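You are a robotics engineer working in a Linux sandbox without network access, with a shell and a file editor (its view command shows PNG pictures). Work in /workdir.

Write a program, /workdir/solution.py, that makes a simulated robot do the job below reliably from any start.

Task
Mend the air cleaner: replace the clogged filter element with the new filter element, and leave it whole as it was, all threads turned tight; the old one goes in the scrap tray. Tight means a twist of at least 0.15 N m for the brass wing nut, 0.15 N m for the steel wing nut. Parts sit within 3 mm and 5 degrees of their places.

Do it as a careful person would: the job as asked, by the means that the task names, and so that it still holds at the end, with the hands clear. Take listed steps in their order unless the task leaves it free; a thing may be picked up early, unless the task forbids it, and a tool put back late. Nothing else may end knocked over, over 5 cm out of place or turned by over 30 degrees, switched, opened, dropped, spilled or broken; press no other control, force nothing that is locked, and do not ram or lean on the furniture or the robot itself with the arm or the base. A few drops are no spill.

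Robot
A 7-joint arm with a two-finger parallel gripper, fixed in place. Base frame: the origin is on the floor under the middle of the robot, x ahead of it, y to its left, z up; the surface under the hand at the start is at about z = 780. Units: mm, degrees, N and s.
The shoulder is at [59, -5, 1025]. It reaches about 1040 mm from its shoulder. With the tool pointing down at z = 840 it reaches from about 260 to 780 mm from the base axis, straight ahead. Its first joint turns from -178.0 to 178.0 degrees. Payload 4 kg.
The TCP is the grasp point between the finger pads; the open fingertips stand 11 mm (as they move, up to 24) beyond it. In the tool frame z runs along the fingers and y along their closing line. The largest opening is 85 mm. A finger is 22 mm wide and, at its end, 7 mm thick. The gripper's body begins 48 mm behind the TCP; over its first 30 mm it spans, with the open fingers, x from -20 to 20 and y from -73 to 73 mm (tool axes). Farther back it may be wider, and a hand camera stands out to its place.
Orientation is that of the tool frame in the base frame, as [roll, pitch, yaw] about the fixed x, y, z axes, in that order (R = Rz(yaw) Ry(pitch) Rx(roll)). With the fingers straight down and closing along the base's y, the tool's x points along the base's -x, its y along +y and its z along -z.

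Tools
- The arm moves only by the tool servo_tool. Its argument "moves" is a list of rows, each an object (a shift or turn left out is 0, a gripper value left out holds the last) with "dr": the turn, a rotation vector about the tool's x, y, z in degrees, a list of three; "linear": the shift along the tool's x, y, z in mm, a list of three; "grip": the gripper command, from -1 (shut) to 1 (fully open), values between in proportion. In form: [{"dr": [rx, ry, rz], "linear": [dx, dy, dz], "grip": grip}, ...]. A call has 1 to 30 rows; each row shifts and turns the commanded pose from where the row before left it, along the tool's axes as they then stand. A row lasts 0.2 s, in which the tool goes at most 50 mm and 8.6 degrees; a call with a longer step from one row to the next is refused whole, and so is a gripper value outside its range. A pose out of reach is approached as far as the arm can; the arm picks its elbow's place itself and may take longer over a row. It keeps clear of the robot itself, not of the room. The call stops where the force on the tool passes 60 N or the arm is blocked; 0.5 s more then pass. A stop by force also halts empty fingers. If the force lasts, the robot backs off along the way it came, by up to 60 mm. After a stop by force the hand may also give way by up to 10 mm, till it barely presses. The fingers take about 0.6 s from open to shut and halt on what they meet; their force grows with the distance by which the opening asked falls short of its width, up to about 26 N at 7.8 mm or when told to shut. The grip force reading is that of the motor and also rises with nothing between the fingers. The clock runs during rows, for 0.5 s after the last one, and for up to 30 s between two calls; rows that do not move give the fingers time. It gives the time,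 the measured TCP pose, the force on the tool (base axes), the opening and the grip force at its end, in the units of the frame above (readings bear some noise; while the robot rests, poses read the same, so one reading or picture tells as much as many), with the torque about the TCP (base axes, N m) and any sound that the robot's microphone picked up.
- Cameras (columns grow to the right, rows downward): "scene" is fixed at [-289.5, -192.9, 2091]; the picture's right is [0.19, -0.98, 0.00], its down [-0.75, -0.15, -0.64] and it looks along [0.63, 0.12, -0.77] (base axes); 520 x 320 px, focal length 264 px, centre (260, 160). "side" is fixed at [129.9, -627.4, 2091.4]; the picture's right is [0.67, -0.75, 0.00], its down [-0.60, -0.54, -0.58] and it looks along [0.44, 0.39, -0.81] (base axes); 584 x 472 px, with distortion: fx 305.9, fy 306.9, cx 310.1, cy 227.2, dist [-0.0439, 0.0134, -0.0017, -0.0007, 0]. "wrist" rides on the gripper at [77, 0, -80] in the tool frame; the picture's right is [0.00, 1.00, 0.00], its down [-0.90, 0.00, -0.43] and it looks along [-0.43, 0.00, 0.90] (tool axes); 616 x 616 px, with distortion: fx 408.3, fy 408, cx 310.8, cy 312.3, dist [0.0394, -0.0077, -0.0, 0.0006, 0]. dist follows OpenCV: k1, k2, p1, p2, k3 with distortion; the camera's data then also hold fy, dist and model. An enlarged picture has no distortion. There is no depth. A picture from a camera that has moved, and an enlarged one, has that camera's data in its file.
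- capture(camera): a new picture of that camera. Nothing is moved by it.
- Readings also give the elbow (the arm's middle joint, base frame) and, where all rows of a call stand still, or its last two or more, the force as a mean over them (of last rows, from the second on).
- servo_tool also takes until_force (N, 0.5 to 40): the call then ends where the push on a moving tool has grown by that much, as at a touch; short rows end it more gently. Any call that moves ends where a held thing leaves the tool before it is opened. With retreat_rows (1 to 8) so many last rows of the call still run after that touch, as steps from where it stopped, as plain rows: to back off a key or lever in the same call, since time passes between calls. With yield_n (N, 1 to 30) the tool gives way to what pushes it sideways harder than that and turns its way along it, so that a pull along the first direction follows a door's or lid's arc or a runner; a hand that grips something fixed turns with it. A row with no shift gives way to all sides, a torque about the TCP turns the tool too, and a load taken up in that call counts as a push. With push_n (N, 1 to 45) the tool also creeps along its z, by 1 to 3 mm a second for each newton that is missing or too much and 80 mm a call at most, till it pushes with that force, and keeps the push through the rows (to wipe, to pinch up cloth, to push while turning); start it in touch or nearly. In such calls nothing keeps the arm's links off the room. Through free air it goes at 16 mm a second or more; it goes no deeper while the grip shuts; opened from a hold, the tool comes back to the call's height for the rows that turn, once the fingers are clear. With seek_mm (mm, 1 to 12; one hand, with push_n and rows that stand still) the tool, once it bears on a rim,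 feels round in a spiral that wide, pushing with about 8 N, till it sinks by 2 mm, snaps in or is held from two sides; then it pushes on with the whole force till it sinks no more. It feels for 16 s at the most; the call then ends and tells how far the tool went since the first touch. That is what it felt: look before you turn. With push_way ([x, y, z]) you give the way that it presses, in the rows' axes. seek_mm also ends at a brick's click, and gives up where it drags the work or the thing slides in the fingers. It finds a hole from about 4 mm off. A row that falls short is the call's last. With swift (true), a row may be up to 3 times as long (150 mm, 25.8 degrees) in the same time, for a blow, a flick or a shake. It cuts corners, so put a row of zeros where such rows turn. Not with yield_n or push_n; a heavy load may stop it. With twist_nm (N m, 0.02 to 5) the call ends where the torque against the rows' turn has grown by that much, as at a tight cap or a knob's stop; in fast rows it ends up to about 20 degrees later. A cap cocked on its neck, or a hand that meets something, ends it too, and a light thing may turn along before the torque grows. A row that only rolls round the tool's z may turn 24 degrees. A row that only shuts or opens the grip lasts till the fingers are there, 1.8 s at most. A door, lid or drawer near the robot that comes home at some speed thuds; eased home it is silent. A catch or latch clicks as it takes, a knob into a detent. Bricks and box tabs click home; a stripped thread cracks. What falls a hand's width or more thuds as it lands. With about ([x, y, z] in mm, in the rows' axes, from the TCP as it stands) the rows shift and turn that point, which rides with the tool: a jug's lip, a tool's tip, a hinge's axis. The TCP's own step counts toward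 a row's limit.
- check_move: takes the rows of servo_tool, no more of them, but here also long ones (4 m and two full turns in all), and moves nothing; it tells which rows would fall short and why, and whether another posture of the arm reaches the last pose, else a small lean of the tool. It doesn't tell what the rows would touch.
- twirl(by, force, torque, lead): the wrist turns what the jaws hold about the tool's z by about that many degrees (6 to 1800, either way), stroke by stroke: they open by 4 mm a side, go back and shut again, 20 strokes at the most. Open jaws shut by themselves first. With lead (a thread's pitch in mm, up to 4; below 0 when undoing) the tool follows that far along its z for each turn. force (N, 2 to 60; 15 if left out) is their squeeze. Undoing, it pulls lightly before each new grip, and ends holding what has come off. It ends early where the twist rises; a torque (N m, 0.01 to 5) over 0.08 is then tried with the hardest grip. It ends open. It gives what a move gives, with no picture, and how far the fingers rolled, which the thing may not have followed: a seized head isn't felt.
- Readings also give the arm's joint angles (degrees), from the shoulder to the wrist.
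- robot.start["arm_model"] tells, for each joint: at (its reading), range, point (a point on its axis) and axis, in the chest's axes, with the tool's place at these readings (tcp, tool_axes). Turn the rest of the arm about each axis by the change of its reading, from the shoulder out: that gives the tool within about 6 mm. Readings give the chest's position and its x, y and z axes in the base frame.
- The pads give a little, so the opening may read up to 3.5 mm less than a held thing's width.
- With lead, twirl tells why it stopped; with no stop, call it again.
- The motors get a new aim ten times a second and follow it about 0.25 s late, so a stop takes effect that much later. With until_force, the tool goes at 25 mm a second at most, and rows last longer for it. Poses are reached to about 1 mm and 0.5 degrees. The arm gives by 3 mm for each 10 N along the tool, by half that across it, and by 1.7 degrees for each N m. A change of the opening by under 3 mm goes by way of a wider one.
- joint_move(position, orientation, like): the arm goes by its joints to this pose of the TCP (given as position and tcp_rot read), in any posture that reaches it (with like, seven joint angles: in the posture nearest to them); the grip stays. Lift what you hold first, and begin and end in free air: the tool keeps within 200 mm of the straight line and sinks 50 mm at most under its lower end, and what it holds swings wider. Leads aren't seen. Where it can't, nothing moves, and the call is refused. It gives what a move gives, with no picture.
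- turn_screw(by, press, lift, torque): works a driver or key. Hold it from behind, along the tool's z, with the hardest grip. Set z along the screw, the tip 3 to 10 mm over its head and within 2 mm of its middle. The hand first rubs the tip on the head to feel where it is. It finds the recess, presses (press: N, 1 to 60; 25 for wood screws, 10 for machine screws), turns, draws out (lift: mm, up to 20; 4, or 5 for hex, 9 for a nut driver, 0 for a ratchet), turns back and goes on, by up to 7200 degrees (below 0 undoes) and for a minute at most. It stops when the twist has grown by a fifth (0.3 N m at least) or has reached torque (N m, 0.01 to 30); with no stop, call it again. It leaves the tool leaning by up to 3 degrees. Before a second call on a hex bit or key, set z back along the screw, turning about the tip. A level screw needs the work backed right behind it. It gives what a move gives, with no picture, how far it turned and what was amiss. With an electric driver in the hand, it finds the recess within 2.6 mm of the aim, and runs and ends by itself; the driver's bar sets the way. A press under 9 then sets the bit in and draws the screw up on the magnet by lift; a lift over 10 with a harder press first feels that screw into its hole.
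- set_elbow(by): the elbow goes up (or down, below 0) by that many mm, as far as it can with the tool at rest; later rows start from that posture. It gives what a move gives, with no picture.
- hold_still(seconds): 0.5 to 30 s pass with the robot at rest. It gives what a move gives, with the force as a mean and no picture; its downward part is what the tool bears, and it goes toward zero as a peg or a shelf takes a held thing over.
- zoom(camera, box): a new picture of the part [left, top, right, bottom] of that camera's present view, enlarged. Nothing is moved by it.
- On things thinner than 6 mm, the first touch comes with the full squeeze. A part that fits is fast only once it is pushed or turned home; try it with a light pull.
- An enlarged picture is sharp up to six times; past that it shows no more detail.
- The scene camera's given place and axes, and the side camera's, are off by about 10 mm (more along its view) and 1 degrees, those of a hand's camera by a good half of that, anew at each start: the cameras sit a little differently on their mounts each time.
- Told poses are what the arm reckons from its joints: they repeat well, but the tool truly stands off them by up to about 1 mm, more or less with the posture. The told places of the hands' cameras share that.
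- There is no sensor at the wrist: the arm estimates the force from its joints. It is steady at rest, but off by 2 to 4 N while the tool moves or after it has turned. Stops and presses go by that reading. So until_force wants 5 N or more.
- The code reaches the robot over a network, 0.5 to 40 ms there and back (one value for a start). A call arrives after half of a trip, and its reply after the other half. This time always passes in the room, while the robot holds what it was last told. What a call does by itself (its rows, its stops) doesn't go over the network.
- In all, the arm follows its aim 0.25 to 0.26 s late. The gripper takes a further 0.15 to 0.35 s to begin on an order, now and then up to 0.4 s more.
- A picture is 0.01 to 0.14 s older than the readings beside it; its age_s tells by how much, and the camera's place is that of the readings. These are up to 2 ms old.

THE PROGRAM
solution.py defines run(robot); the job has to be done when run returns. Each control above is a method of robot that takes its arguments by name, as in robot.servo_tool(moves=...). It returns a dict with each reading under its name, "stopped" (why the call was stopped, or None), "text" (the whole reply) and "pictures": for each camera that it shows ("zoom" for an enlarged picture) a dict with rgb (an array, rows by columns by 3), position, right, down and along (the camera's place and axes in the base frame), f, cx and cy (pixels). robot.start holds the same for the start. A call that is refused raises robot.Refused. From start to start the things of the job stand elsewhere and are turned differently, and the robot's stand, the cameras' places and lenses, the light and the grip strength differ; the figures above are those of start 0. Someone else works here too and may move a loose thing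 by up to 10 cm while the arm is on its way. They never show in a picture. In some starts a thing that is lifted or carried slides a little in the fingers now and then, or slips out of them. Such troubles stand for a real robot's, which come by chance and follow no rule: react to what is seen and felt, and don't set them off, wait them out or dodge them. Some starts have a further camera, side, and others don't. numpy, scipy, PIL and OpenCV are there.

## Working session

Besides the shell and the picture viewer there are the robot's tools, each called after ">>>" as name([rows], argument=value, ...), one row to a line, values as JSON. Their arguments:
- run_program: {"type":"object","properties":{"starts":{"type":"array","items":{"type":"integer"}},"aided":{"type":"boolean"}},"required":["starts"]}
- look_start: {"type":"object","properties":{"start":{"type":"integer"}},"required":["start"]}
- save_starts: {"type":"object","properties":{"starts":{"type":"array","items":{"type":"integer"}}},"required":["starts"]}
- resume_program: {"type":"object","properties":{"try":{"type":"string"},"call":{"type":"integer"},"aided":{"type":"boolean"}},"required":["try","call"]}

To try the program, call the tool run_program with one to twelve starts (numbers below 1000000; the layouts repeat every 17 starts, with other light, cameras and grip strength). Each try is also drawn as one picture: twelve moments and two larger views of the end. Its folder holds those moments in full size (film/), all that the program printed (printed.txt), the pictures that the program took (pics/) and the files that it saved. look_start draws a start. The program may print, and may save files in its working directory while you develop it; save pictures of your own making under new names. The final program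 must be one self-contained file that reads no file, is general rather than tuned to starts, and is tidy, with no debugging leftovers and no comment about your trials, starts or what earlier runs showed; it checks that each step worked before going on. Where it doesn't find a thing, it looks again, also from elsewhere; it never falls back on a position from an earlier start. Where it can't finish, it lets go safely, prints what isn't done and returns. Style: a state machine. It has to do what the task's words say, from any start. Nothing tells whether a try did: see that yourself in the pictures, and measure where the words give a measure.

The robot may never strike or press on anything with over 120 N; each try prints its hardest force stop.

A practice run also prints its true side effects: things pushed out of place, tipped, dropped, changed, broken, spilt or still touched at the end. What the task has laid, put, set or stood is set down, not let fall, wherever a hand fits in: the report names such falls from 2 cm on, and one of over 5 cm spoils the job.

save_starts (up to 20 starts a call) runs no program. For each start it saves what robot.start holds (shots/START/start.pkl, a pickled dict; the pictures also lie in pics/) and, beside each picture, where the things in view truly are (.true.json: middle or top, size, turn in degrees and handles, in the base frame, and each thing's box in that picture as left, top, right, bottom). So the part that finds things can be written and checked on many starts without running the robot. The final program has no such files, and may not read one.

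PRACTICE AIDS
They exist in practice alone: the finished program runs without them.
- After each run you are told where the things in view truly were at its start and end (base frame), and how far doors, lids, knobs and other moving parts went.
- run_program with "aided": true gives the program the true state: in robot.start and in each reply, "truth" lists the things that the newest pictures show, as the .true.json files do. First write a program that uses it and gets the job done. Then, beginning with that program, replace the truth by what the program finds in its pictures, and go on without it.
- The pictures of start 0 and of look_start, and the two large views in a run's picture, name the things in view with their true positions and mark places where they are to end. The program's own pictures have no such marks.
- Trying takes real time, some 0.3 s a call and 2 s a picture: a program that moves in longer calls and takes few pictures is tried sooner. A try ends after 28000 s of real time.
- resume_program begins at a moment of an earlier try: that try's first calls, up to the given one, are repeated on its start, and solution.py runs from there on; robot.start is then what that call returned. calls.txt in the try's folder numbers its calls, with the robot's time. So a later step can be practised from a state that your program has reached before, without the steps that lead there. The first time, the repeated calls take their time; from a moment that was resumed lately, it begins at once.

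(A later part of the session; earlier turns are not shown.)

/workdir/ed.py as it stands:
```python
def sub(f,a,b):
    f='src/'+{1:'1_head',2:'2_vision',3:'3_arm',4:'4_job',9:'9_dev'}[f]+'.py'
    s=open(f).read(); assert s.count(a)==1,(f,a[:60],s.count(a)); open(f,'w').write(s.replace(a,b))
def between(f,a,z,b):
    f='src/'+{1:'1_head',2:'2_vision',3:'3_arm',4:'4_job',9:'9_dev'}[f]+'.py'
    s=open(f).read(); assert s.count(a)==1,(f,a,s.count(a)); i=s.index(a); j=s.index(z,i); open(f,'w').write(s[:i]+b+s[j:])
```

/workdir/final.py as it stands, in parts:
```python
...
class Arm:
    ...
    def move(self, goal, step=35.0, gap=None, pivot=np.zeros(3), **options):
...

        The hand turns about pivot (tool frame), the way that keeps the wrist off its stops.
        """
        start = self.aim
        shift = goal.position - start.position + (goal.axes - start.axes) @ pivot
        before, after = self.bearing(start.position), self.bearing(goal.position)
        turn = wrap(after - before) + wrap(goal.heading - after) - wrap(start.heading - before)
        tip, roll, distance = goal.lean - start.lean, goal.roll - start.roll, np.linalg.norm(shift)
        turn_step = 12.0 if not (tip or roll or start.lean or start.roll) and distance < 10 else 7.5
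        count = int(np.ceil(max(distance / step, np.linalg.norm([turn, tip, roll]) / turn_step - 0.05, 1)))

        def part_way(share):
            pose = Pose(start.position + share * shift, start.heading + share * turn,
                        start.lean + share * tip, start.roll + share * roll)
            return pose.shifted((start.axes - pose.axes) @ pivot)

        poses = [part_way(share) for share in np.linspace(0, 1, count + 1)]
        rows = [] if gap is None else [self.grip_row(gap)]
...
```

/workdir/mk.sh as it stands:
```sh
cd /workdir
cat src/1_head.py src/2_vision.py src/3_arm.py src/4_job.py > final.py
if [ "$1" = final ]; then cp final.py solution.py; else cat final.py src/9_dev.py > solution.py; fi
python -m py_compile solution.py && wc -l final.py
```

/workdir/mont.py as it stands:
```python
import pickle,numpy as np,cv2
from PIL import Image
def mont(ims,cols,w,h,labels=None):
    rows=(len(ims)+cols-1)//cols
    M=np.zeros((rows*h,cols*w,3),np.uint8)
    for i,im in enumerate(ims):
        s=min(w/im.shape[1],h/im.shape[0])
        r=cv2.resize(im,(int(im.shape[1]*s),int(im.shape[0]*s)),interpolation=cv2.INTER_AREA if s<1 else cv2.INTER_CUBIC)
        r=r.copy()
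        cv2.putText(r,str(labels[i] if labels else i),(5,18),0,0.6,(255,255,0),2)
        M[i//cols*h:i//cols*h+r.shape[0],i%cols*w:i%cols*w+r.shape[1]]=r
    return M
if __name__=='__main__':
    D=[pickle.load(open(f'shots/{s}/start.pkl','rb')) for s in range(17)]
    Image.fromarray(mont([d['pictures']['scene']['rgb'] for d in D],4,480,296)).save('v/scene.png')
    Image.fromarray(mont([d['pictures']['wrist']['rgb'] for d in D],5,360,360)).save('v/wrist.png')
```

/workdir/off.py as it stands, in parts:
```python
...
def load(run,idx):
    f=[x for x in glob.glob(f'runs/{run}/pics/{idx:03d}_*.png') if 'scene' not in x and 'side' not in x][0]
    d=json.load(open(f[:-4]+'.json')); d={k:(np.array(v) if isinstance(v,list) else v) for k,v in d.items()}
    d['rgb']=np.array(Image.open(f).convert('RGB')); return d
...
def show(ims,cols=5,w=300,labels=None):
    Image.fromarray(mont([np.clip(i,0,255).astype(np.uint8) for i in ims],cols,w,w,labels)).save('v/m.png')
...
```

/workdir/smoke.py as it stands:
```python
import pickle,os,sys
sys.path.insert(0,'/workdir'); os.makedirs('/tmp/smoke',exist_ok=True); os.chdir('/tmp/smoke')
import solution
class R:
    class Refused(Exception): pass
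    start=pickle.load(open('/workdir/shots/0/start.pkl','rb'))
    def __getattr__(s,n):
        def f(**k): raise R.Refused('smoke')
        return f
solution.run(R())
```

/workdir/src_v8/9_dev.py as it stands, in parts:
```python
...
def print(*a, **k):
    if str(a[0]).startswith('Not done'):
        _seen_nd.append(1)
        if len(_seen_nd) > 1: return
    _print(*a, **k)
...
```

>>> run_program(starts=[300,301,302,303,304,305,306,307,308,309,310,311])

```text
start 300: the program ran to its end; ended at 1059 s after 587 calls; force stops 0; side effects: none; picture: runs/050_start300/film.png
truly, at the start (base frame, mm): new filter element middle [515.0, -58.0, 807.0], turned 168.0 degrees; red cover middle [530.0, -247.0, 885.0], turned -135.0 degrees; steel wing nut middle [530.0, -247.0, 942.0], turned -135.0 degrees; air scrap top [389.0, -375.0, 784.0], turned -135.0 degrees; air cleaner housing middle [530.0, -247.0, 861.0], turned -135.0 degrees
truly, at the end (base frame, mm): new filter element middle [530.0, -247.0, 865.0], turned 147.0 degrees; red cover middle [531.0, -248.0, 885.0], turned -134.0 degrees; steel wing nut middle [531.0, -247.0, 942.0], turned -152.0 degrees; clogged filter element middle [392.0, -381.0, 811.0], turned -155.0 degrees; air scrap top [389.0, -375.0, 784.0], turned -135.0 degrees; air cleaner housing middle [531.0, -247.0, 861.0], turned -135.0 degrees; scrap tray middle [389.0, -375.0, 795.0], turned -135.0 degrees; clay plant pot middle [792.0, -368.0, 850.0], turned -135.0 degrees; clay plant pot middle [629.0, -530.0, 850.0], turned -135.0 degrees
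Setback with the retaining plate: the fingers shut to 0 mm.
The brass wing nut is tight at 0.39 N m.
The steel wing nut is tight at 0.37 N m.
Done: the new element is in, both nuts are tight and the old element is in the scrap tray.

start 301: the program ran to its end; ended at 1046 s after 587 calls; force stops 0; side effects: none; picture: runs/050_start301/film.png
truly, at the start (base frame, mm): new filter element middle [802.0, -181.0, 807.0], turned -88.0 degrees; red cover middle [566.0, -283.0, 885.0], turned -135.0 degrees; steel wing nut middle [566.0, -283.0, 942.0], turned -135.0 degrees; air scrap top [424.0, -410.0, 784.0], turned -135.0 degrees; scrap tray middle [424.0, -410.0, 795.0], turned -135.0 degrees
truly, at the end (base frame, mm): new filter element middle [565.0, -283.0, 865.0], turned -104.0 degrees; red cover middle [566.0, -282.0, 885.0], turned -134.0 degrees; steel wing nut middle [565.0, -283.0, 942.0], turned -175.0 degrees; clogged filter element middle [428.0, -409.0, 811.0], turned -153.0 degrees; air scrap top [424.0, -410.0, 784.0], turned -135.0 degrees; air cleaner housing middle [565.0, -283.0, 861.0], turned -135.0 degrees; scrap tray middle [424.0, -410.0, 795.0], turned -135.0 degrees; clay plant pot middle [827.0, -403.0, 850.0], turned -135.0 degrees; clay plant pot middle [665.0, -566.0, 850.0], turned -135.0 degrees
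Setback with the brass wing nut: a move was stopped in row 8: the held thing left the tool.
The brass wing nut is tight at 0.62 N m.
The steel wing nut is tight at 0.48 N m.
Done: the new element is in, both nuts are tight and the old element is in the scrap tray.

start 302: the program ran to its end; ended at 1143 s after 679 calls; force stops 0; side effects: none; picture: runs/050_start302/film.png
truly, at the start (base frame, mm): new filter element middle [736.0, -269.0, 807.0], turned 28.0 degrees; red cover middle [601.0, -318.0, 885.0], turned -135.0 degrees; steel wing nut middle [601.0, -318.0, 942.0], turned -135.0 degrees; air scrap top [460.0, -445.0, 784.0], turned -135.0 degrees
truly, at the end (base frame, mm): new filter element middle [602.0, -318.0, 865.0], turned 19.0 degrees; red cover middle [601.0, -319.0, 885.0], turned -135.0 degrees; steel wing nut middle [601.0, -318.0, 942.0], turned -159.0 degrees; clogged filter element middle [457.0, -437.0, 811.0], turned -153.0 degrees; air scrap top [460.0, -445.0, 784.0], turned -135.0 degrees; air cleaner housing middle [601.0, -318.0, 861.0], turned -135.0 degrees; scrap tray middle [460.0, -445.0, 795.0], turned -135.0 degrees; clay plant pot middle [863.0, -438.0, 850.0], turned -135.0 degrees; clay plant pot middle [700.0, -601.0, 850.0], turned -135.0 degrees
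The brass wing nut is tight at 0.64 N m.
The steel wing nut is tight at 0.46 N m.
Done: the new element is in, both nuts are tight and the old element is in the scrap tray.

start 303: the program ran to its end; ended at 1025 s after 564 calls; force stops 0; side effects: none; picture: runs/050_start303/film.png
truly, at the start (base frame, mm): new filter element middle [401.0, -283.0, 807.0], turned -154.0 degrees; red cover middle [460.0, -389.0, 885.0], turned -135.0 degrees; steel wing nut middle [460.0, -389.0, 942.0], turned -135.0 degrees; air scrap top [318.0, -516.0, 784.0], turned -135.0 degrees; air cleaner housing middle [460.0, -389.0, 861.0], turned -135.0 degrees; pot of mint middle [691.0, -22.0, 871.0], turned -129.0 degrees
truly, at the end (base frame, mm): new filter element middle [459.0, -389.0, 865.0], turned -173.0 degrees; red cover middle [459.0, -388.0, 885.0], turned -135.0 degrees; steel wing nut middle [460.0, -389.0, 942.0], turned -179.0 degrees; clogged filter element middle [329.0, -522.0, 811.0], turned -153.0 degrees; air scrap top [318.0, -516.0, 784.0], turned -135.0 degrees; air cleaner housing middle [460.0, -389.0, 861.0], turned -135.0 degrees; scrap tray middle [318.0, -516.0, 795.0], turned -135.0 degrees; clay plant pot middle [721.0, -509.0, 850.0], turned -135.0 degrees; clay plant pot middle [559.0, -672.0, 850.0], turned -135.0 degrees
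The brass wing nut is tight at 0.59 N m.
The steel wing nut is tight at 0.43 N m.
Done: the new element is in, both nuts are tight and the old element is in the scrap tray.

start 304: the program ran to its end; ended at 1009 s after 556 calls; force stops 0; side effects: none; picture: runs/050_start304/film.png
truly, at the start (base frame, mm): new filter element middle [611.0, -174.0, 807.0], turned -5.0 degrees; red cover middle [566.0, -353.0, 885.0], turned -135.0 degrees; steel wing nut middle [566.0, -353.0, 942.0], turned -135.0 degrees; air scrap top [424.0, -481.0, 784.0], turned -135.0 degrees
truly, at the end (base frame, mm): new filter element middle [566.0, -353.0, 865.0], turned -22.0 degrees; red cover middle [566.0, -354.0, 885.0], turned -136.0 degrees; steel wing nut middle [566.0, -353.0, 942.0], turned -171.0 degrees; clogged filter element middle [421.0, -481.0, 811.0], turned -154.0 degrees; air scrap top [424.0, -481.0, 784.0], turned -135.0 degrees; air cleaner housing middle [566.0, -353.0, 861.0], turned -135.0 degrees; scrap tray middle [424.0, -481.0, 795.0], turned -135.0 degrees; clay plant pot middle [827.0, -474.0, 850.0], turned -135.0 degrees; clay plant pot middle [665.0, -636.0, 850.0], turned -135.0 degrees
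The brass wing nut is tight at 0.78 N m.
The steel wing nut is tight at 0.59 N m.
Done: the new element is in, both nuts are tight and the old element is in the scrap tray.

start 305: the program ran to its end; ended at 1097 s after 648 calls; force stops 0; side effects: none; picture: runs/050_start305/film.png
truly, at the start (base frame, mm): new filter element middle [591.0, -300.0, 807.0], turned 31.0 degrees; red cover middle [460.0, -460.0, 885.0], turned -135.0 degrees; steel wing nut middle [460.0, -460.0, 942.0], turned -135.0 degrees; air scrap top [318.0, -587.0, 784.0], turned -135.0 degrees
truly, at the end (base frame, mm): red cover middle [460.0, -460.0, 885.0], turned -135.0 degrees; steel wing nut middle [460.0, -459.0, 942.0], turned -3.0 degrees; clogged filter element middle [317.0, -583.0, 811.0], turned -152.0 degrees; air scrap top [318.0, -587.0, 784.0], turned -135.0 degrees; air cleaner housing middle [460.0, -459.0, 861.0], turned -135.0 degrees; scrap tray middle [318.0, -587.0, 795.0], turned -135.0 degrees; clay plant pot middle [721.0, -580.0, 850.0], turned -135.0 degrees; clay plant pot middle [559.0, -742.0, 850.0], turned -135.0 degrees
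The brass wing nut is tight at 0.72 N m.
Setback with the steel wing nut: row 1 steps farther than a row can; nothing moved.
The steel wing nut is tight at 0.60 N m.
Done: the new element is in, both nuts are tight and the old element is in the scrap tray.

start 306: the program ran to its end; ended at 1057 s after 610 calls; force stops 0; side effects: none; picture: runs/050_start306/film.png
truly, at the start (base frame, mm): new filter element middle [504.0, -196.0, 807.0], turned -98.0 degrees; red cover middle [354.0, -354.0, 885.0], turned -135.0 degrees; steel wing nut middle [354.0, -354.0, 942.0], turned -135.0 degrees; air scrap top [212.0, -481.0, 784.0], turned -135.0 degrees
truly, at the end (base frame, mm): new filter element middle [353.0, -353.0, 865.0], turned -125.0 degrees; red cover middle [354.0, -353.0, 885.0], turned -135.0 degrees; steel wing nut middle [353.0, -353.0, 942.0], turned -3.0 degrees; clogged filter element middle [206.0, -474.0, 811.0], turned -157.0 degrees; air scrap top [212.0, -481.0, 784.0], turned -135.0 degrees; air cleaner housing middle [353.0, -353.0, 861.0], turned -135.0 degrees; scrap tray middle [212.0, -481.0, 795.0], turned -135.0 degrees; clay plant pot middle [615.0, -474.0, 850.0], turned -135.0 degrees; clay plant pot middle [453.0, -636.0, 850.0], turned -135.0 degrees
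The brass wing nut is tight at 0.37 N m.
The steel wing nut is tight at 0.59 N m.
Done: the new element is in, both nuts are tight and the old element is in the scrap tray.

start 307: the program ran to its end; ended at 1015 s after 567 calls; force stops 0; side effects: none; picture: runs/050_start307/film.png
truly, at the start (base frame, mm): new filter element middle [367.0, -221.0, 807.0], turned 120.0 degrees; red cover middle [460.0, -318.0, 885.0], turned -135.0 degrees; steel wing nut middle [460.0, -318.0, 942.0], turned -135.0 degrees; air scrap top [318.0, -445.0, 784.0], turned -135.0 degrees; pot of mint middle [691.0, 49.0, 871.0], turned -129.0 degrees; air cleaner housing middle [460.0, -318.0, 861.0], turned -135.0 degrees
truly, at the end (base frame, mm): new filter element middle [460.0, -319.0, 865.0], turned 117.0 degrees; red cover middle [461.0, -319.0, 885.0], turned -135.0 degrees; steel wing nut middle [460.0, -318.0, 942.0], turned 18.0 degrees; clogged filter element middle [318.0, -447.0, 811.0], turned -157.0 degrees; air scrap top [318.0, -445.0, 784.0], turned -135.0 degrees; air cleaner housing middle [460.0, -318.0, 861.0], turned -135.0 degrees; scrap tray middle [318.0, -445.0, 795.0], turned -135.0 degrees; clay plant pot middle [721.0, -438.0, 850.0], turned -135.0 degrees; clay plant pot middle [559.0, -601.0, 850.0], turned -135.0 degrees
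The brass wing nut is tight at 0.66 N m.
The steel wing nut is tight at 0.33 N m.
Done: the new element is in, both nuts are tight and the old element is in the scrap tray.

start 308: the program ran to its end; ended at 1101 s after 610 calls; force stops 0; side effects: none; picture: runs/050_start308/film.png
truly, at the start (base frame, mm): new filter element middle [665.0, -178.0, 807.0], turned 143.0 degrees; red cover middle [566.0, -283.0, 885.0], turned -135.0 degrees; steel wing nut middle [566.0, -283.0, 942.0], turned -135.0 degrees; air scrap top [424.0, -410.0, 784.0], turned -135.0 degrees; pot of mint middle [797.0, 85.0, 871.0], turned -129.0 degrees; air cleaner housing middle [566.0, -283.0, 861.0], turned -135.0 degrees
truly, at the end (base frame, mm): new filter element middle [565.0, -282.0, 865.0], turned 130.0 degrees; red cover middle [565.0, -282.0, 885.0], turned -134.0 degrees; steel wing nut middle [566.0, -283.0, 942.0], turned -164.0 degrees; clogged filter element middle [426.0, -411.0, 811.0], turned -154.0 degrees; air scrap top [424.0, -410.0, 784.0], turned -135.0 degrees; air cleaner housing middle [566.0, -283.0, 861.0], turned -135.0 degrees; scrap tray middle [424.0, -410.0, 795.0], turned -135.0 degrees; clay plant pot middle [827.0, -403.0, 850.0], turned -135.0 degrees; clay plant pot middle [665.0, -566.0, 850.0], turned -135.0 degrees
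Setback with the foam sleeve: it is not where it was.
The brass wing nut is tight at 0.58 N m.
The steel wing nut is tight at 0.54 N m.
Done: the new element is in, both nuts are tight and the old element is in the scrap tray.

start 309: the program ran to its end; ended at 1037 s after 584 calls; force stops 0; side effects: none; picture: runs/050_start309/film.png
truly, at the start (base frame, mm): new filter element middle [402.0, -265.0, 807.0], turned 45.0 degrees; red cover middle [495.0, -354.0, 885.0], turned -135.0 degrees; steel wing nut middle [495.0, -354.0, 942.0], turned -135.0 degrees; air scrap top [354.0, -481.0, 784.0], turned -135.0 degrees; scrap tray middle [354.0, -481.0, 795.0], turned -135.0 degrees
truly, at the end (base frame, mm): new filter element middle [495.0, -354.0, 865.0], turned 44.0 degrees; red cover middle [495.0, -354.0, 885.0], turned -133.0 degrees; steel wing nut middle [495.0, -354.0, 942.0], turned -164.0 degrees; clogged filter element middle [363.0, -485.0, 811.0], turned -155.0 degrees; air scrap top [354.0, -481.0, 784.0], turned -135.0 degrees; air cleaner housing middle [495.0, -354.0, 861.0], turned -135.0 degrees; scrap tray middle [354.0, -481.0, 795.0], turned -135.0 degrees; clay plant pot middle [757.0, -474.0, 850.0], turned -135.0 degrees; clay plant pot middle [594.0, -636.0, 850.0], turned -135.0 degrees
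The brass wing nut is tight at 0.59 N m.
The steel wing nut is tight at 0.46 N m.
Done: the new element is in, both nuts are tight and the old element is in the scrap tray.

start 310: the program ran to its end; ended at 1054 s after 584 calls; force stops 0; side effects: none; picture: runs/050_start310/film.png
truly, at the start (base frame, mm): new filter element middle [561.0, -74.0, 807.0], turned -140.0 degrees; red cover middle [460.0, -389.0, 885.0], turned -135.0 degrees; steel wing nut middle [460.0, -389.0, 942.0], turned -135.0 degrees; air scrap top [318.0, -516.0, 784.0], turned -135.0 degrees
truly, at the end (base frame, mm): new filter element middle [460.0, -389.0, 865.0], turned 109.0 degrees; red cover middle [460.0, -390.0, 885.0], turned -135.0 degrees; steel wing nut middle [460.0, -389.0, 942.0], turned 1.0 degrees; clogged filter element middle [315.0, -512.0, 811.0], turned -154.0 degrees; air scrap top [318.0, -516.0, 784.0], turned -135.0 degrees; air cleaner housing middle [460.0, -389.0, 861.0], turned -135.0 degrees; scrap tray middle [318.0, -516.0, 795.0], turned -135.0 degrees; clay plant pot middle [721.0, -509.0, 850.0], turned -135.0 degrees; clay plant pot middle [559.0, -672.0, 850.0], turned -135.0 degrees
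The brass wing nut is tight at 0.74 N m.
The steel wing nut is tight at 0.48 N m.
Done: the new element is in, both nuts are tight and the old element is in the scrap tray.

start 311: the program ran to its end; ended at 1053 s after 587 calls; force stops 0; side effects: none; picture: runs/050_start311/film.png
truly, at the start (base frame, mm): new filter element middle [578.0, -178.0, 807.0], turned -56.0 degrees; red cover middle [495.0, -424.0, 885.0], turned -135.0 degrees; steel wing nut middle [495.0, -424.0, 942.0], turned -135.0 degrees; air scrap top [354.0, -551.0, 784.0], turned -135.0 degrees; scrap tray middle [354.0, -551.0, 795.0], turned -135.0 degrees
truly, at the end (base frame, mm): new filter element middle [496.0, -425.0, 865.0], turned -82.0 degrees; red cover middle [496.0, -425.0, 885.0], turned -135.0 degrees; steel wing nut middle [495.0, -424.0, 942.0], turned -4.0 degrees; clogged filter element middle [360.0, -544.0, 811.0], turned -152.0 degrees; air scrap top [354.0, -551.0, 784.0], turned -135.0 degrees; air cleaner housing middle [495.0, -424.0, 861.0], turned -135.0 degrees; scrap tray middle [354.0, -551.0, 795.0], turned -135.0 degrees; clay plant pot middle [757.0, -544.0, 850.0], turned -135.0 degrees; clay plant pot middle [594.0, -707.0, 850.0], turned -135.0 degrees
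The brass wing nut is tight at 0.35 N m.
The steel wing nut is tight at 0.72 N m.
Done: the new element is in, both nuts are tight and the old element is in the scrap tray.
```

```bash
cd /workdir && grep -n -i -B3 -A3 "refus" runs/050_start305/calls.txt | head -20; python - <<'E'
from off import *
import glob
ids=sorted(int(f.split('/')[-1][:3]) for f in glob.glob('runs/050_start305/pics/*.png')); print(ids[45:])
L=[l.split() for l in open('runs/050_start305/calls.txt')]
t=[float(l[1]) for l in L]
print(' '.join((f'[{i+1}:{L[i][3][:4]}]' if L[i][3]!='servo_tool' else '%.0f'%(10*(t[i]-t[i-1]))) for i in range(505,len(L))))
sel=[i for i in ids if 290<i<375][::2][:10]+ids[-2:]
show([load('050_start305',i)['rgb'] for i in sel],6,210,[str(i) for i in sel])
E
```

```text
[254, 258, 263, 267, 272, 277, 280, 285, 288, 292, 296, 300, 302, 307, 310, 314, 319, 323, 325, 332, 335, 338, 342, 346, 348, 354, 357, 360, 364, 368, 370, 515, 518, 521, 525, 529, 531, 537, 539, 542, 547, 551, 553, 646, 648, 650, 652, 654, 658, 685, 688, 690, 692, 694, 696, 699, 701, 703]
36 13 7 49 13 43 50 13 35 45 16 35 41 25 35 49 18 42 43 21 47 41 13 35 41 18 35 41 18 35 45 13 7 7 7 7 7 7 7 7 7 13 7 7 7 7 7 7 13 7 7 7 7 7 7 7 7 7 7 7 7 44 18 7 8 7 7 8 7 7 8 7 7 7 7 7 8 7 49 13 11 17 17 31 [590:zoom] 13 [592:zoom] 17 [594:zoom] 34 [596:zoom] 37 [598:zoom] 14 17 13 [602:zoom] 11 8 40 14 6 8 7 7 8 7 7 7 7 7 7 7 13 7 7 7 7 7 7 11 11 [628:zoom] 16 17 [631:zoom] 13 [633:zoom] 17 [635:zoom] 33 [637:capt] 16 [639:capt] 16 17 [642:zoom] 13 [644:zoom] 17 [646:zoom] 36
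```

View /workdir/v/m.png

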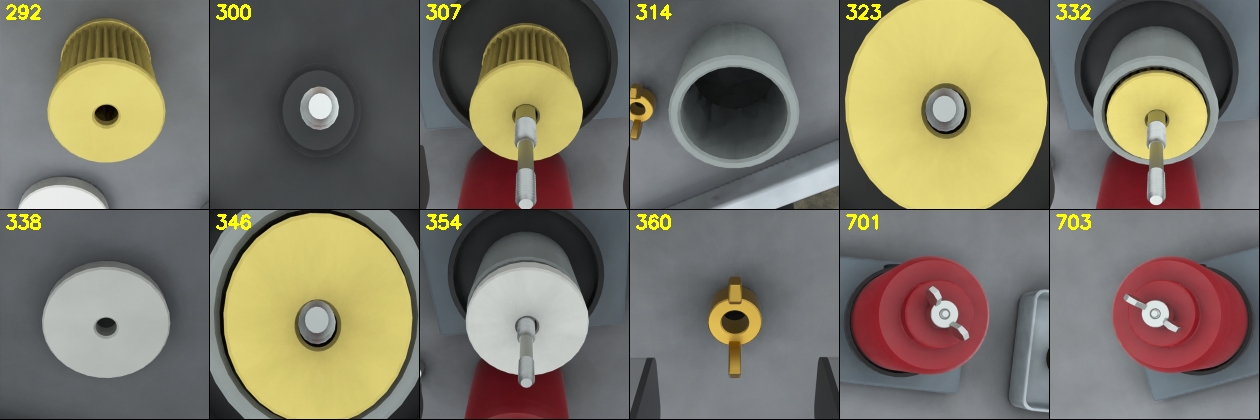

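```bash
cd /workdir && cat > solution.py <<'E'
def run(robot):
    out = []
    for axis in (0, 2):
        for d in (0.3, 0.6, 0.9, 1.2, 1.6, 2.1, 2.6, 3.2, 4.2, 6):
            lin = [0, 0, 0]; lin[axis] = d
            try:
                robot.servo_tool(moves=[{"dr": [0, 0, 12], "linear": lin}, {"dr": [0, 0, -12], "linear": [-v for v in lin]}]); out.append(f"{axis}:{d} ok")
            except robot.Refused:
                out.append(f"{axis}:{d} NO")
    print(out)
E
```

```text
(no output)
```

>>> resume_program(try="050_start305", call=1)

```text
start 305: the program ran to its end; ended at 14 s after 20 calls; force stops 0; side effects: none; picture: runs/051_start305/film.png
truly, at the start (base frame, mm): new filter element middle [591.0, -300.0, 807.0], turned 31.0 degrees; red cover middle [460.0, -460.0, 885.0], turned -135.0 degrees; steel wing nut middle [460.0, -460.0, 942.0], turned -135.0 degrees; air scrap top [318.0, -587.0, 784.0], turned -135.0 degrees
truly, at the end (base frame, mm): new filter element middle [591.0, -300.0, 807.0], turned 31.0 degrees; red cover middle [460.0, -460.0, 885.0], turned -135.0 degrees; steel wing nut middle [460.0, -460.0, 942.0], turned -135.0 degrees; air scrap top [318.0, -587.0, 784.0], turned -135.0 degrees; air cleaner housing middle [460.0, -460.0, 861.0], turned -135.0 degrees; scrap tray middle [318.0, -587.0, 795.0], turned -135.0 degrees; clay plant pot middle [721.0, -580.0, 850.0], turned -135.0 degrees; clay plant pot middle [559.0, -742.0, 850.0], turned -135.0 degrees
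['0:0.3 ok', '0:0.6 ok', '0:0.9 ok', '0:1.2 ok', '0:1.6 ok', '0:2.1 NO', '0:2.6 NO', '0:3.2 NO', '0:4.2 NO', '0:6 NO', '2:0.3 ok', '2:0.6 ok', '2:0.9 ok', '2:1.2 ok', '2:1.6 ok', '2:2.1 NO', '2:2.6 NO', '2:3.2 NO', '2:4.2 NO', '2:6 NO']
```

```bash
cd /workdir && sh mk.sh final
```

```text
1744 final.py
```

```bash
cd /workdir && cat > e7.py <<'E'
from ed import *
sub(3,'''        turn_step = 12.0 if not (tip or roll or start.lean or start.roll) and distance < 10 else 7.5
''','''        # A row may turn further if it does next to nothing but roll about the tool's z.
        drift = distance / max(abs(turn) / 12, 1) + np.radians(12) * np.hypot(*pivot[:2])
        turn_step = 12.0 if drift < 1.5 and not (tip or roll or start.lean or start.roll) else 7.5
''')
E
python e7.py && sh mk.sh final && python - <<'E'
from off import *
import glob
ids=sorted(int(f.split('/')[-1][:3]) for f in glob.glob('runs/050_start300/pics/*.png')); print(ids[30:])
sel=[i for i in ids if 205<i<250][:6]+[i for i in ids if 325<i<385][:12]
show([load('050_start300',i)['rgb'] for i in sel],6,200,[str(i) for i in sel])
E
```

```text
1746 final.py
[141, 144, 147, 152, 195, 199, 203, 208, 212, 216, 221, 224, 229, 234, 238, 242, 246, 251, 255, 259, 265, 267, 270, 275, 279, 282, 286, 290, 292, 298, 301, 304, 308, 312, 314, 320, 323, 326, 336, 338, 340, 342, 344, 346, 348, 350, 352, 354, 356, 360, 364, 368, 371, 376, 380, 383, 387, 391, 393, 494, 497, 500, 505, 509, 511, 516, 518, 521, 525, 529, 531, 624, 628, 630, 632, 634, 637, 639, 641]
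```

View /workdir/v/m.png

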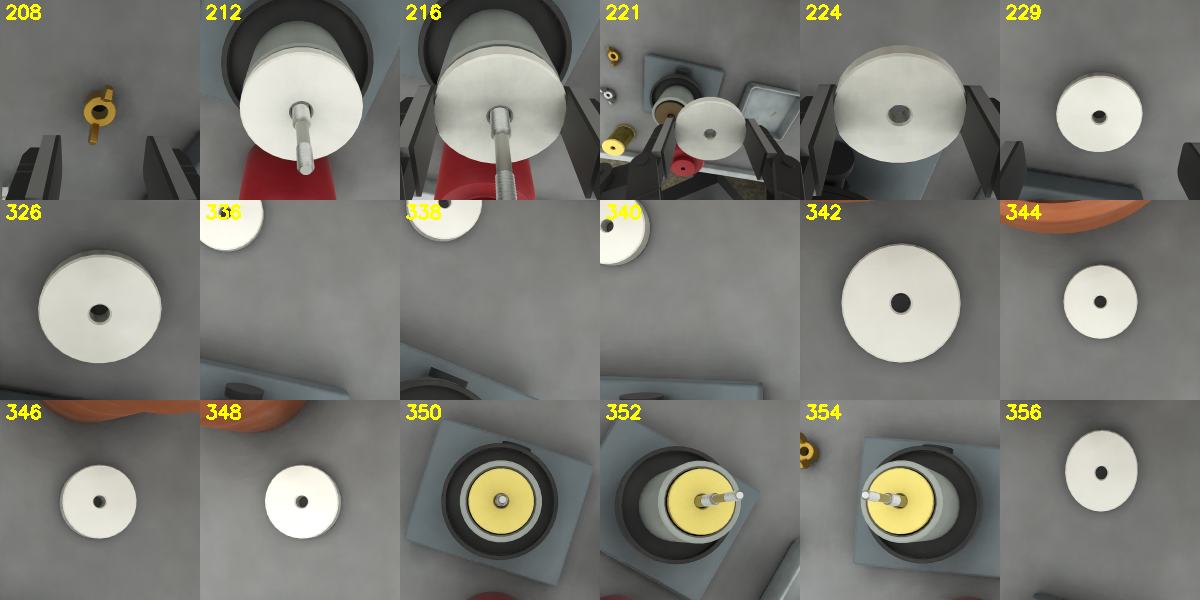

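```bash
cd /workdir && python smoke.py | tail -1 && cmp final.py solution.py && rm -rf src_v9 && cp -r src src_v9
```

```text
Not done: the steel wing nut to the stud.
```

>>> run_program(starts=[4001,4002,4003,4004,4005,4006,4007,4008,4009,4010,4011,4012])

```text
start 4001: the program ran to its end; ended at 1025 s after 561 calls; force stops 0; side effects: none; picture: runs/052_start4001/film.png
truly, at the start (base frame, mm): new filter element middle [538.0, -136.0, 807.0], turned -173.0 degrees; red cover middle [424.0, -353.0, 885.0], turned -135.0 degrees; steel wing nut middle [424.0, -353.0, 942.0], turned -135.0 degrees; air scrap top [283.0, -481.0, 784.0], turned -135.0 degrees; air cleaner housing middle [424.0, -353.0, 861.0], turned -135.0 degrees
truly, at the end (base frame, mm): new filter element middle [424.0, -354.0, 865.0], turned 154.0 degrees; red cover middle [425.0, -354.0, 885.0], turned -138.0 degrees; steel wing nut middle [424.0, -353.0, 942.0], turned -177.0 degrees; clogged filter element middle [276.0, -477.0, 811.0], turned -157.0 degrees; air scrap top [283.0, -481.0, 784.0], turned -135.0 degrees; air cleaner housing middle [424.0, -353.0, 861.0], turned -135.0 degrees; scrap tray middle [283.0, -481.0, 795.0], turned -135.0 degrees; clay plant pot middle [686.0, -474.0, 850.0], turned -135.0 degrees; clay plant pot middle [523.0, -636.0, 850.0], turned -135.0 degrees
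The brass wing nut is tight at 0.54 N m.
The steel wing nut is tight at 0.52 N m.
Done: the new element is in, both nuts are tight and the old element is in the scrap tray.

start 4002: the program ran to its end; ended at 997 s after 564 calls; force stops 0; side effects: none; picture: runs/052_start4002/film.png
truly, at the start (base frame, mm): new filter element middle [673.0, -237.0, 807.0], turned 38.0 degrees; red cover middle [495.0, -354.0, 885.0], turned -135.0 degrees; steel wing nut middle [495.0, -354.0, 942.0], turned -135.0 degrees; air scrap top [354.0, -481.0, 784.0], turned -135.0 degrees; pot of mint middle [726.0, 14.0, 871.0], turned -129.0 degrees
truly, at the end (base frame, mm): new filter element middle [495.0, -354.0, 865.0], turned 20.0 degrees; red cover middle [496.0, -353.0, 885.0], turned -135.0 degrees; steel wing nut middle [495.0, -353.0, 942.0], turned 17.0 degrees; clogged filter element middle [353.0, -479.0, 811.0], turned -155.0 degrees; air scrap top [354.0, -481.0, 784.0], turned -135.0 degrees; air cleaner housing middle [495.0, -353.0, 861.0], turned -135.0 degrees; scrap tray middle [354.0, -481.0, 795.0], turned -135.0 degrees; clay plant pot middle [757.0, -474.0, 850.0], turned -135.0 degrees; clay plant pot middle [594.0, -636.0, 850.0], turned -135.0 degrees
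The brass wing nut is tight at 0.56 N m.
The steel wing nut is tight at 0.36 N m.
Done: the new element is in, both nuts are tight and the old element is in the scrap tray.

start 4003: the program ran to its end; ended at 1031 s after 586 calls; force stops 0; side effects: none; picture: runs/052_start4003/film.png
truly, at the start (base frame, mm): new filter element middle [613.0, -297.0, 807.0], turned 37.0 degrees; red cover middle [530.0, -460.0, 885.0], turned -135.0 degrees; steel wing nut middle [530.0, -460.0, 942.0], turned -135.0 degrees; air scrap top [389.0, -587.0, 784.0], turned -135.0 degrees
truly, at the end (base frame, mm): new filter element middle [529.0, -459.0, 865.0], turned 21.0 degrees; red cover middle [530.0, -459.0, 885.0], turned -135.0 degrees; steel wing nut middle [530.0, -459.0, 942.0], turned 0.0 degrees; clogged filter element middle [391.0, -587.0, 811.0], turned -151.0 degrees; air cleaner housing middle [530.0, -459.0, 861.0], turned -135.0 degrees; scrap tray middle [389.0, -587.0, 795.0], turned -135.0 degrees; clay plant pot middle [792.0, -580.0, 850.0], turned -135.0 degrees; clay plant pot middle [629.0, -742.0, 850.0], turned -135.0 degrees
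Setback with the steel wing nut: it has left the hand.
The brass wing nut is tight at 0.52 N m.
The steel wing nut is tight at 0.65 N m.
Done: the new element is in, both nuts are tight and the old element is in the scrap tray.

start 4004: the program ran to its end; ended at 1068 s after 588 calls; force stops 0; side effects: none; picture: runs/052_start4004/film.png
truly, at the start (base frame, mm): new filter element middle [396.0, -181.0, 807.0], turned -17.0 degrees; red cover middle [495.0, -283.0, 885.0], turned -135.0 degrees; steel wing nut middle [495.0, -283.0, 942.0], turned -135.0 degrees; air scrap top [354.0, -410.0, 784.0], turned -135.0 degrees
truly, at the end (base frame, mm): new filter element middle [495.0, -283.0, 865.0], turned -21.0 degrees; red cover middle [495.0, -283.0, 885.0], turned -136.0 degrees; steel wing nut middle [495.0, -283.0, 942.0], turned -167.0 degrees; clogged filter element middle [347.0, -405.0, 811.0], turned -157.0 degrees; air scrap top [354.0, -410.0, 784.0], turned -135.0 degrees; air cleaner housing middle [495.0, -283.0, 861.0], turned -135.0 degrees; scrap tray middle [354.0, -410.0, 795.0], turned -135.0 degrees; clay plant pot middle [757.0, -403.0, 850.0], turned -135.0 degrees; clay plant pot middle [594.0, -566.0, 850.0], turned -135.0 degrees
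Setback with the brass wing nut: it is not where it was.
The brass wing nut is tight at 0.62 N m.
The steel wing nut is tight at 0.54 N m.
Done: the new element is in, both nuts are tight and the old element is in the scrap tray.

start 4005: the program ran to its end; ended at 1042 s after 584 calls; force stops 0; side effects: none; picture: runs/052_start4005/film.png
truly, at the start (base frame, mm): new filter element middle [697.0, -228.0, 807.0], turned 78.0 degrees; red cover middle [530.0, -389.0, 885.0], turned -135.0 degrees; steel wing nut middle [530.0, -389.0, 942.0], turned -135.0 degrees; air scrap top [389.0, -516.0, 784.0], turned -135.0 degrees; air cleaner housing middle [530.0, -389.0, 861.0], turned -135.0 degrees
truly, at the end (base frame, mm): new filter element middle [531.0, -389.0, 865.0], turned 59.0 degrees; red cover middle [530.0, -389.0, 885.0], turned -136.0 degrees; steel wing nut middle [530.0, -389.0, 942.0], turned 16.0 degrees; clogged filter element middle [380.0, -510.0, 811.0], turned -153.0 degrees; air scrap top [389.0, -516.0, 784.0], turned -135.0 degrees; air cleaner housing middle [530.0, -389.0, 861.0], turned -135.0 degrees; scrap tray middle [389.0, -516.0, 795.0], turned -135.0 degrees; clay plant pot middle [792.0, -509.0, 850.0], turned -135.0 degrees; clay plant pot middle [629.0, -672.0, 850.0], turned -135.0 degrees
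The brass wing nut is tight at 0.85 N m.
The steel wing nut is tight at 0.36 N m.
Done: the new element is in, both nuts are tight and the old element is in the scrap tray.

start 4006: the program ran to its end; ended at 1008 s after 565 calls; force stops 0; side effects: none; picture: runs/052_start4006/film.png
truly, at the start (base frame, mm): new filter element middle [515.0, -58.0, 807.0], turned 168.0 degrees; red cover middle [530.0, -247.0, 885.0], turned -135.0 degrees; steel wing nut middle [530.0, -247.0, 942.0], turned -135.0 degrees; air scrap top [389.0, -375.0, 784.0], turned -135.0 degrees
truly, at the end (base frame, mm): red cover middle [531.0, -248.0, 885.0], turned -133.0 degrees; steel wing nut middle [530.0, -247.0, 942.0], turned -152.0 degrees; clogged filter element middle [389.0, -371.0, 811.0], turned -156.0 degrees; air scrap top [389.0, -375.0, 784.0], turned -135.0 degrees; air cleaner housing middle [530.0, -247.0, 861.0], turned -135.0 degrees; scrap tray middle [389.0, -375.0, 795.0], turned -135.0 degrees; clay plant pot middle [792.0, -368.0, 850.0], turned -135.0 degrees; clay plant pot middle [629.0, -530.0, 850.0], turned -135.0 degrees
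The brass wing nut is tight at 0.58 N m.
The steel wing nut is tight at 0.35 N m.
Done: the new element is in, both nuts are tight and the old element is in the scrap tray.

start 4007: the program ran to its end; ended at 1016 s after 556 calls; force stops 0; side effects: none; picture: runs/052_start4007/film.png
truly, at the start (base frame, mm): new filter element middle [802.0, -181.0, 807.0], turned -88.0 degrees; red cover middle [566.0, -283.0, 885.0], turned -135.0 degrees; air scrap top [424.0, -410.0, 784.0], turned -135.0 degrees
truly, at the end (base frame, mm): new filter element middle [566.0, -283.0, 865.0], turned -104.0 degrees; red cover middle [567.0, -283.0, 885.0], turned -134.0 degrees; steel wing nut middle [566.0, -283.0, 942.0], turned -153.0 degrees; clogged filter element middle [424.0, -410.0, 811.0], turned -153.0 degrees; air scrap top [424.0, -410.0, 784.0], turned -135.0 degrees; air cleaner housing middle [566.0, -283.0, 861.0], turned -135.0 degrees; scrap tray middle [424.0, -410.0, 795.0], turned -135.0 degrees; clay plant pot middle [827.0, -403.0, 850.0], turned -135.0 degrees; clay plant pot middle [665.0, -566.0, 850.0], turned -135.0 degrees
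The brass wing nut is tight at 0.35 N m.
The steel wing nut is tight at 0.39 N m.
Done: the new element is in, both nuts are tight and the old element is in the scrap tray.

start 4008: the program ran to its end; ended at 1032 s after 579 calls; force stops 0; side effects: none; picture: runs/052_start4008/film.png
truly, at the start (base frame, mm): new filter element middle [736.0, -269.0, 807.0], turned 28.0 degrees; red cover middle [601.0, -318.0, 885.0], turned -135.0 degrees; steel wing nut middle [601.0, -318.0, 942.0], turned -135.0 degrees; air scrap top [460.0, -445.0, 784.0], turned -135.0 degrees; air cleaner housing middle [601.0, -318.0, 861.0], turned -135.0 degrees; scrap tray middle [460.0, -445.0, 795.0], turned -135.0 degrees
truly, at the end (base frame, mm): red cover middle [602.0, -318.0, 885.0], turned -136.0 degrees; steel wing nut middle [601.0, -318.0, 942.0], turned -166.0 degrees; clogged filter element middle [460.0, -446.0, 811.0], turned -153.0 degrees; air scrap top [460.0, -445.0, 784.0], turned -135.0 degrees; air cleaner housing middle [601.0, -318.0, 861.0], turned -135.0 degrees; scrap tray middle [460.0, -445.0, 795.0], turned -135.0 degrees; clay plant pot middle [863.0, -438.0, 850.0], turned -135.0 degrees; clay plant pot middle [700.0, -601.0, 850.0], turned -135.0 degrees
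The brass wing nut is tight at 0.44 N m.
Setback with the steel wing nut: it is not where it was.
The steel wing nut is tight at 0.57 N m.
Done: the new element is in, both nuts are tight and the old element is in the scrap tray.

start 4009: the program ran to its end; ended at 1051 s after 566 calls; force stops 0; side effects: none; picture: runs/052_start4009/film.png
truly, at the start (base frame, mm): new filter element middle [401.0, -283.0, 807.0], turned -154.0 degrees; red cover middle [460.0, -389.0, 885.0], turned -135.0 degrees; steel wing nut middle [460.0, -389.0, 942.0], turned -135.0 degrees; air scrap top [318.0, -516.0, 784.0], turned -135.0 degrees; air cleaner housing middle [460.0, -389.0, 861.0], turned -135.0 degrees; scrap tray middle [318.0, -516.0, 795.0], turned -135.0 degrees; pot of mint middle [691.0, -21.0, 871.0], turned -129.0 degrees
truly, at the end (base frame, mm): new filter element middle [459.0, -388.0, 865.0], turned -174.0 degrees; red cover middle [459.0, -390.0, 885.0], turned -134.0 degrees; steel wing nut middle [460.0, -389.0, 942.0], turned -179.0 degrees; clogged filter element middle [311.0, -509.0, 811.0], turned -155.0 degrees; air scrap top [318.0, -516.0, 784.0], turned -135.0 degrees; air cleaner housing middle [460.0, -389.0, 861.0], turned -135.0 degrees; scrap tray middle [318.0, -516.0, 795.0], turned -135.0 degrees; clay plant pot middle [721.0, -509.0, 850.0], turned -135.0 degrees; clay plant pot middle [559.0, -672.0, 850.0], turned -135.0 degrees
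The brass wing nut is tight at 0.34 N m.
The steel wing nut is tight at 0.55 N m.
Done: the new element is in, both nuts are tight and the old element is in the scrap tray.

start 4010: the program ran to its end; ended at 1074 s after 608 calls; force stops 0; side effects: none; picture: runs/052_start4010/film.png
truly, at the start (base frame, mm): new filter element middle [611.0, -174.0, 807.0], turned -5.0 degrees; red cover middle [566.0, -354.0, 885.0], turned -135.0 degrees; steel wing nut middle [566.0, -354.0, 942.0], turned -135.0 degrees; air scrap top [424.0, -481.0, 784.0], turned -135.0 degrees
truly, at the end (base frame, mm): new filter element middle [566.0, -354.0, 865.0], turned -24.0 degrees; red cover middle [567.0, -355.0, 885.0], turned -136.0 degrees; steel wing nut middle [566.0, -354.0, 942.0], turned 179.0 degrees; clogged filter element middle [426.0, -474.0, 811.0], turned -154.0 degrees; air scrap top [424.0, -481.0, 784.0], turned -135.0 degrees; air cleaner housing middle [566.0, -354.0, 861.0], turned -135.0 degrees; scrap tray middle [424.0, -481.0, 795.0], turned -135.0 degrees; clay plant pot middle [827.0, -474.0, 850.0], turned -135.0 degrees; clay plant pot middle [665.0, -636.0, 850.0], turned -135.0 degrees
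Setback with the new filter element: it is not where it was.
The brass wing nut is tight at 0.56 N m.
The steel wing nut is tight at 0.71 N m.
Done: the new element is in, both nuts are tight and the old element is in the scrap tray.

start 4011: the program ran to its end; ended at 1329 s after 851 calls; force stops 0; side effects: none; picture: runs/052_start4011/film.png
truly, at the start (base frame, mm): new filter element middle [591.0, -300.0, 807.0], turned 31.0 degrees; red cover middle [460.0, -460.0, 885.0], turned -135.0 degrees; steel wing nut middle [460.0, -460.0, 942.0], turned -135.0 degrees; air scrap top [318.0, -587.0, 784.0], turned -135.0 degrees
truly, at the end (base frame, mm): new filter element middle [460.0, -460.0, 865.0], turned 11.0 degrees; red cover middle [460.0, -459.0, 885.0], turned -135.0 degrees; steel wing nut middle [460.0, -459.0, 942.0], turned -13.0 degrees; clogged filter element middle [312.0, -582.0, 811.0], turned -151.0 degrees; air scrap top [318.0, -587.0, 784.0], turned -135.0 degrees; air cleaner housing middle [460.0, -459.0, 861.0], turned -135.0 degrees; scrap tray middle [318.0, -587.0, 795.0], turned -135.0 degrees; clay plant pot middle [721.0, -580.0, 850.0], turned -135.0 degrees; clay plant pot middle [559.0, -742.0, 850.0], turned -135.0 degrees
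The brass wing nut is tight at 0.53 N m.
The steel wing nut is tight at 0.77 N m.
Done: the new element is in, both nuts are tight and the old element is in the scrap tray.

start 4012: the program ran to its end; ended at 1070 s after 597 calls; force stops 0; side effects: none; picture: runs/052_start4012/film.png
truly, at the start (base frame, mm): new filter element middle [504.0, -196.0, 807.0], turned -98.0 degrees; red cover middle [354.0, -353.0, 885.0], turned -135.0 degrees; air scrap top [212.0, -481.0, 784.0], turned -135.0 degrees; pot of mint middle [585.0, 14.0, 871.0], turned -129.0 degrees; pot of mint middle [729.0, -131.0, 870.0], turned -159.0 degrees; air cleaner housing middle [354.0, -353.0, 861.0], turned -135.0 degrees
truly, at the end (base frame, mm): new filter element middle [352.0, -353.0, 865.0], turned -126.0 degrees; red cover middle [354.0, -354.0, 885.0], turned -135.0 degrees; steel wing nut middle [353.0, -353.0, 942.0], turned -9.0 degrees; clogged filter element middle [205.0, -474.0, 811.0], turned -157.0 degrees; air scrap top [212.0, -481.0, 784.0], turned -135.0 degrees; air cleaner housing middle [353.0, -353.0, 861.0], turned -136.0 degrees; scrap tray middle [212.0, -481.0, 795.0], turned -135.0 degrees; clay plant pot middle [615.0, -474.0, 850.0], turned -135.0 degrees; clay plant pot middle [453.0, -636.0, 850.0], turned -135.0 degrees
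The brass wing nut is tight at 0.77 N m.
The steel wing nut is tight at 0.68 N m.
Done: the new element is in, both nuts are tight and the old element is in the scrap tray.
```

```bash
cd /workdir && cmp final.py solution.py && cmp solution.py runs/052_start4012/solution.py && echo "solution.py is the build that was tried" && python - <<'E'
from off import *
import glob,cv2
rows=[[],[],[]]
for s in range(4001,4013):
    r=f'052_start{s}'
    fs=sorted((f for f in glob.glob(f'runs/{r}/pics/*_zoom.png')),key=lambda f:int(f.split('/')[-1].split('_')[0]))
    ids=[int(f.split('/')[-1].split('_')[0]) for f in fs]
    ims=[np.array(Image.open(f).convert('RGB')) for f in fs]
    def yellow(im):
        a=im[::8,::8].astype(float); return ((a[...,0]>150)&(a[...,1]>0.85*a[...,0])&(a[...,2]<0.72*a[...,1])).mean()
    y=max(i for i,im in enumerate(ims) if yellow(im)>0.3)
    y=max(i for i in range(y) if 0.08<yellow(ims[i])<0.3)
    b=next(i for i in range(y+1,len(ids)) if ids[i]-ids[i-1]>45)
    end=np.array(Image.open(f'runs/{r}/film.png').convert('RGB'))[600:1000,760:1160]
    for row,im in zip(rows,(ims[y],ims[b],end)): row.append(im)
ims=sum((row[:6] for row in rows),[])+sum((row[6:] for row in rows),[])
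show(ims,6,215,[str(s) for s in range(4001,4007)]*3+[str(s) for s in range(4007,4013)]*3)
E
grep -n -E "\bopen\(|truth|pickle|import os" solution.py | head
```

```text
solution.py is the build that was tried
```

View /workdir/v/m.png

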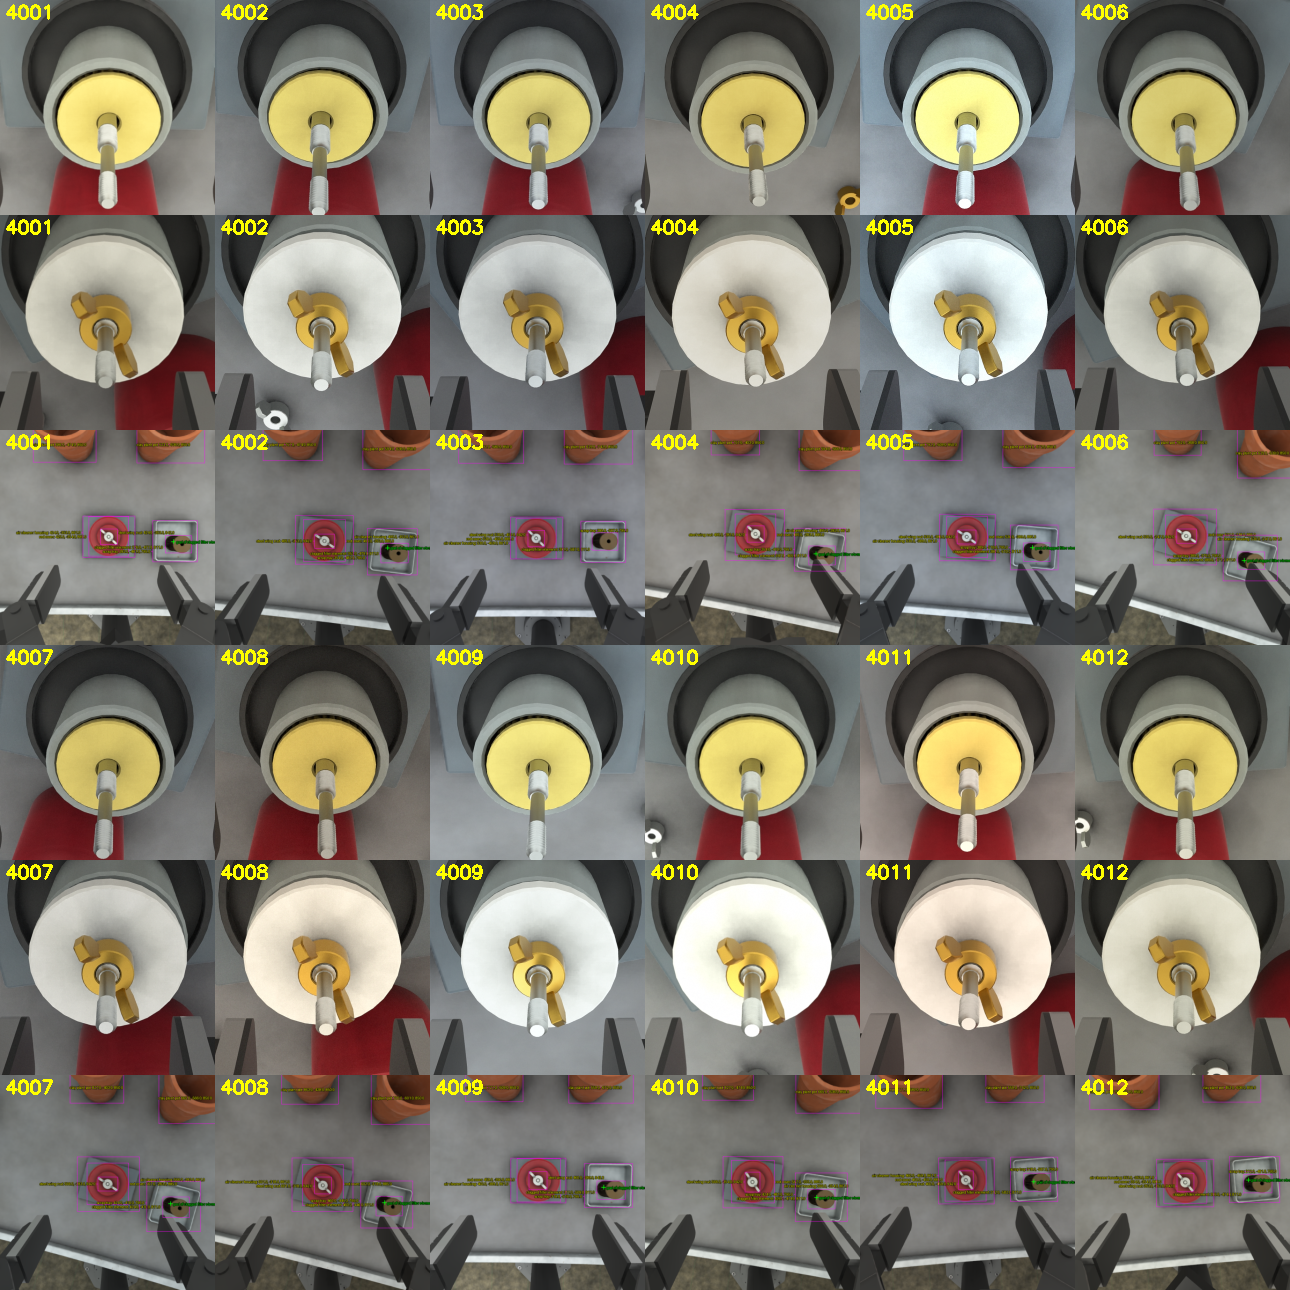

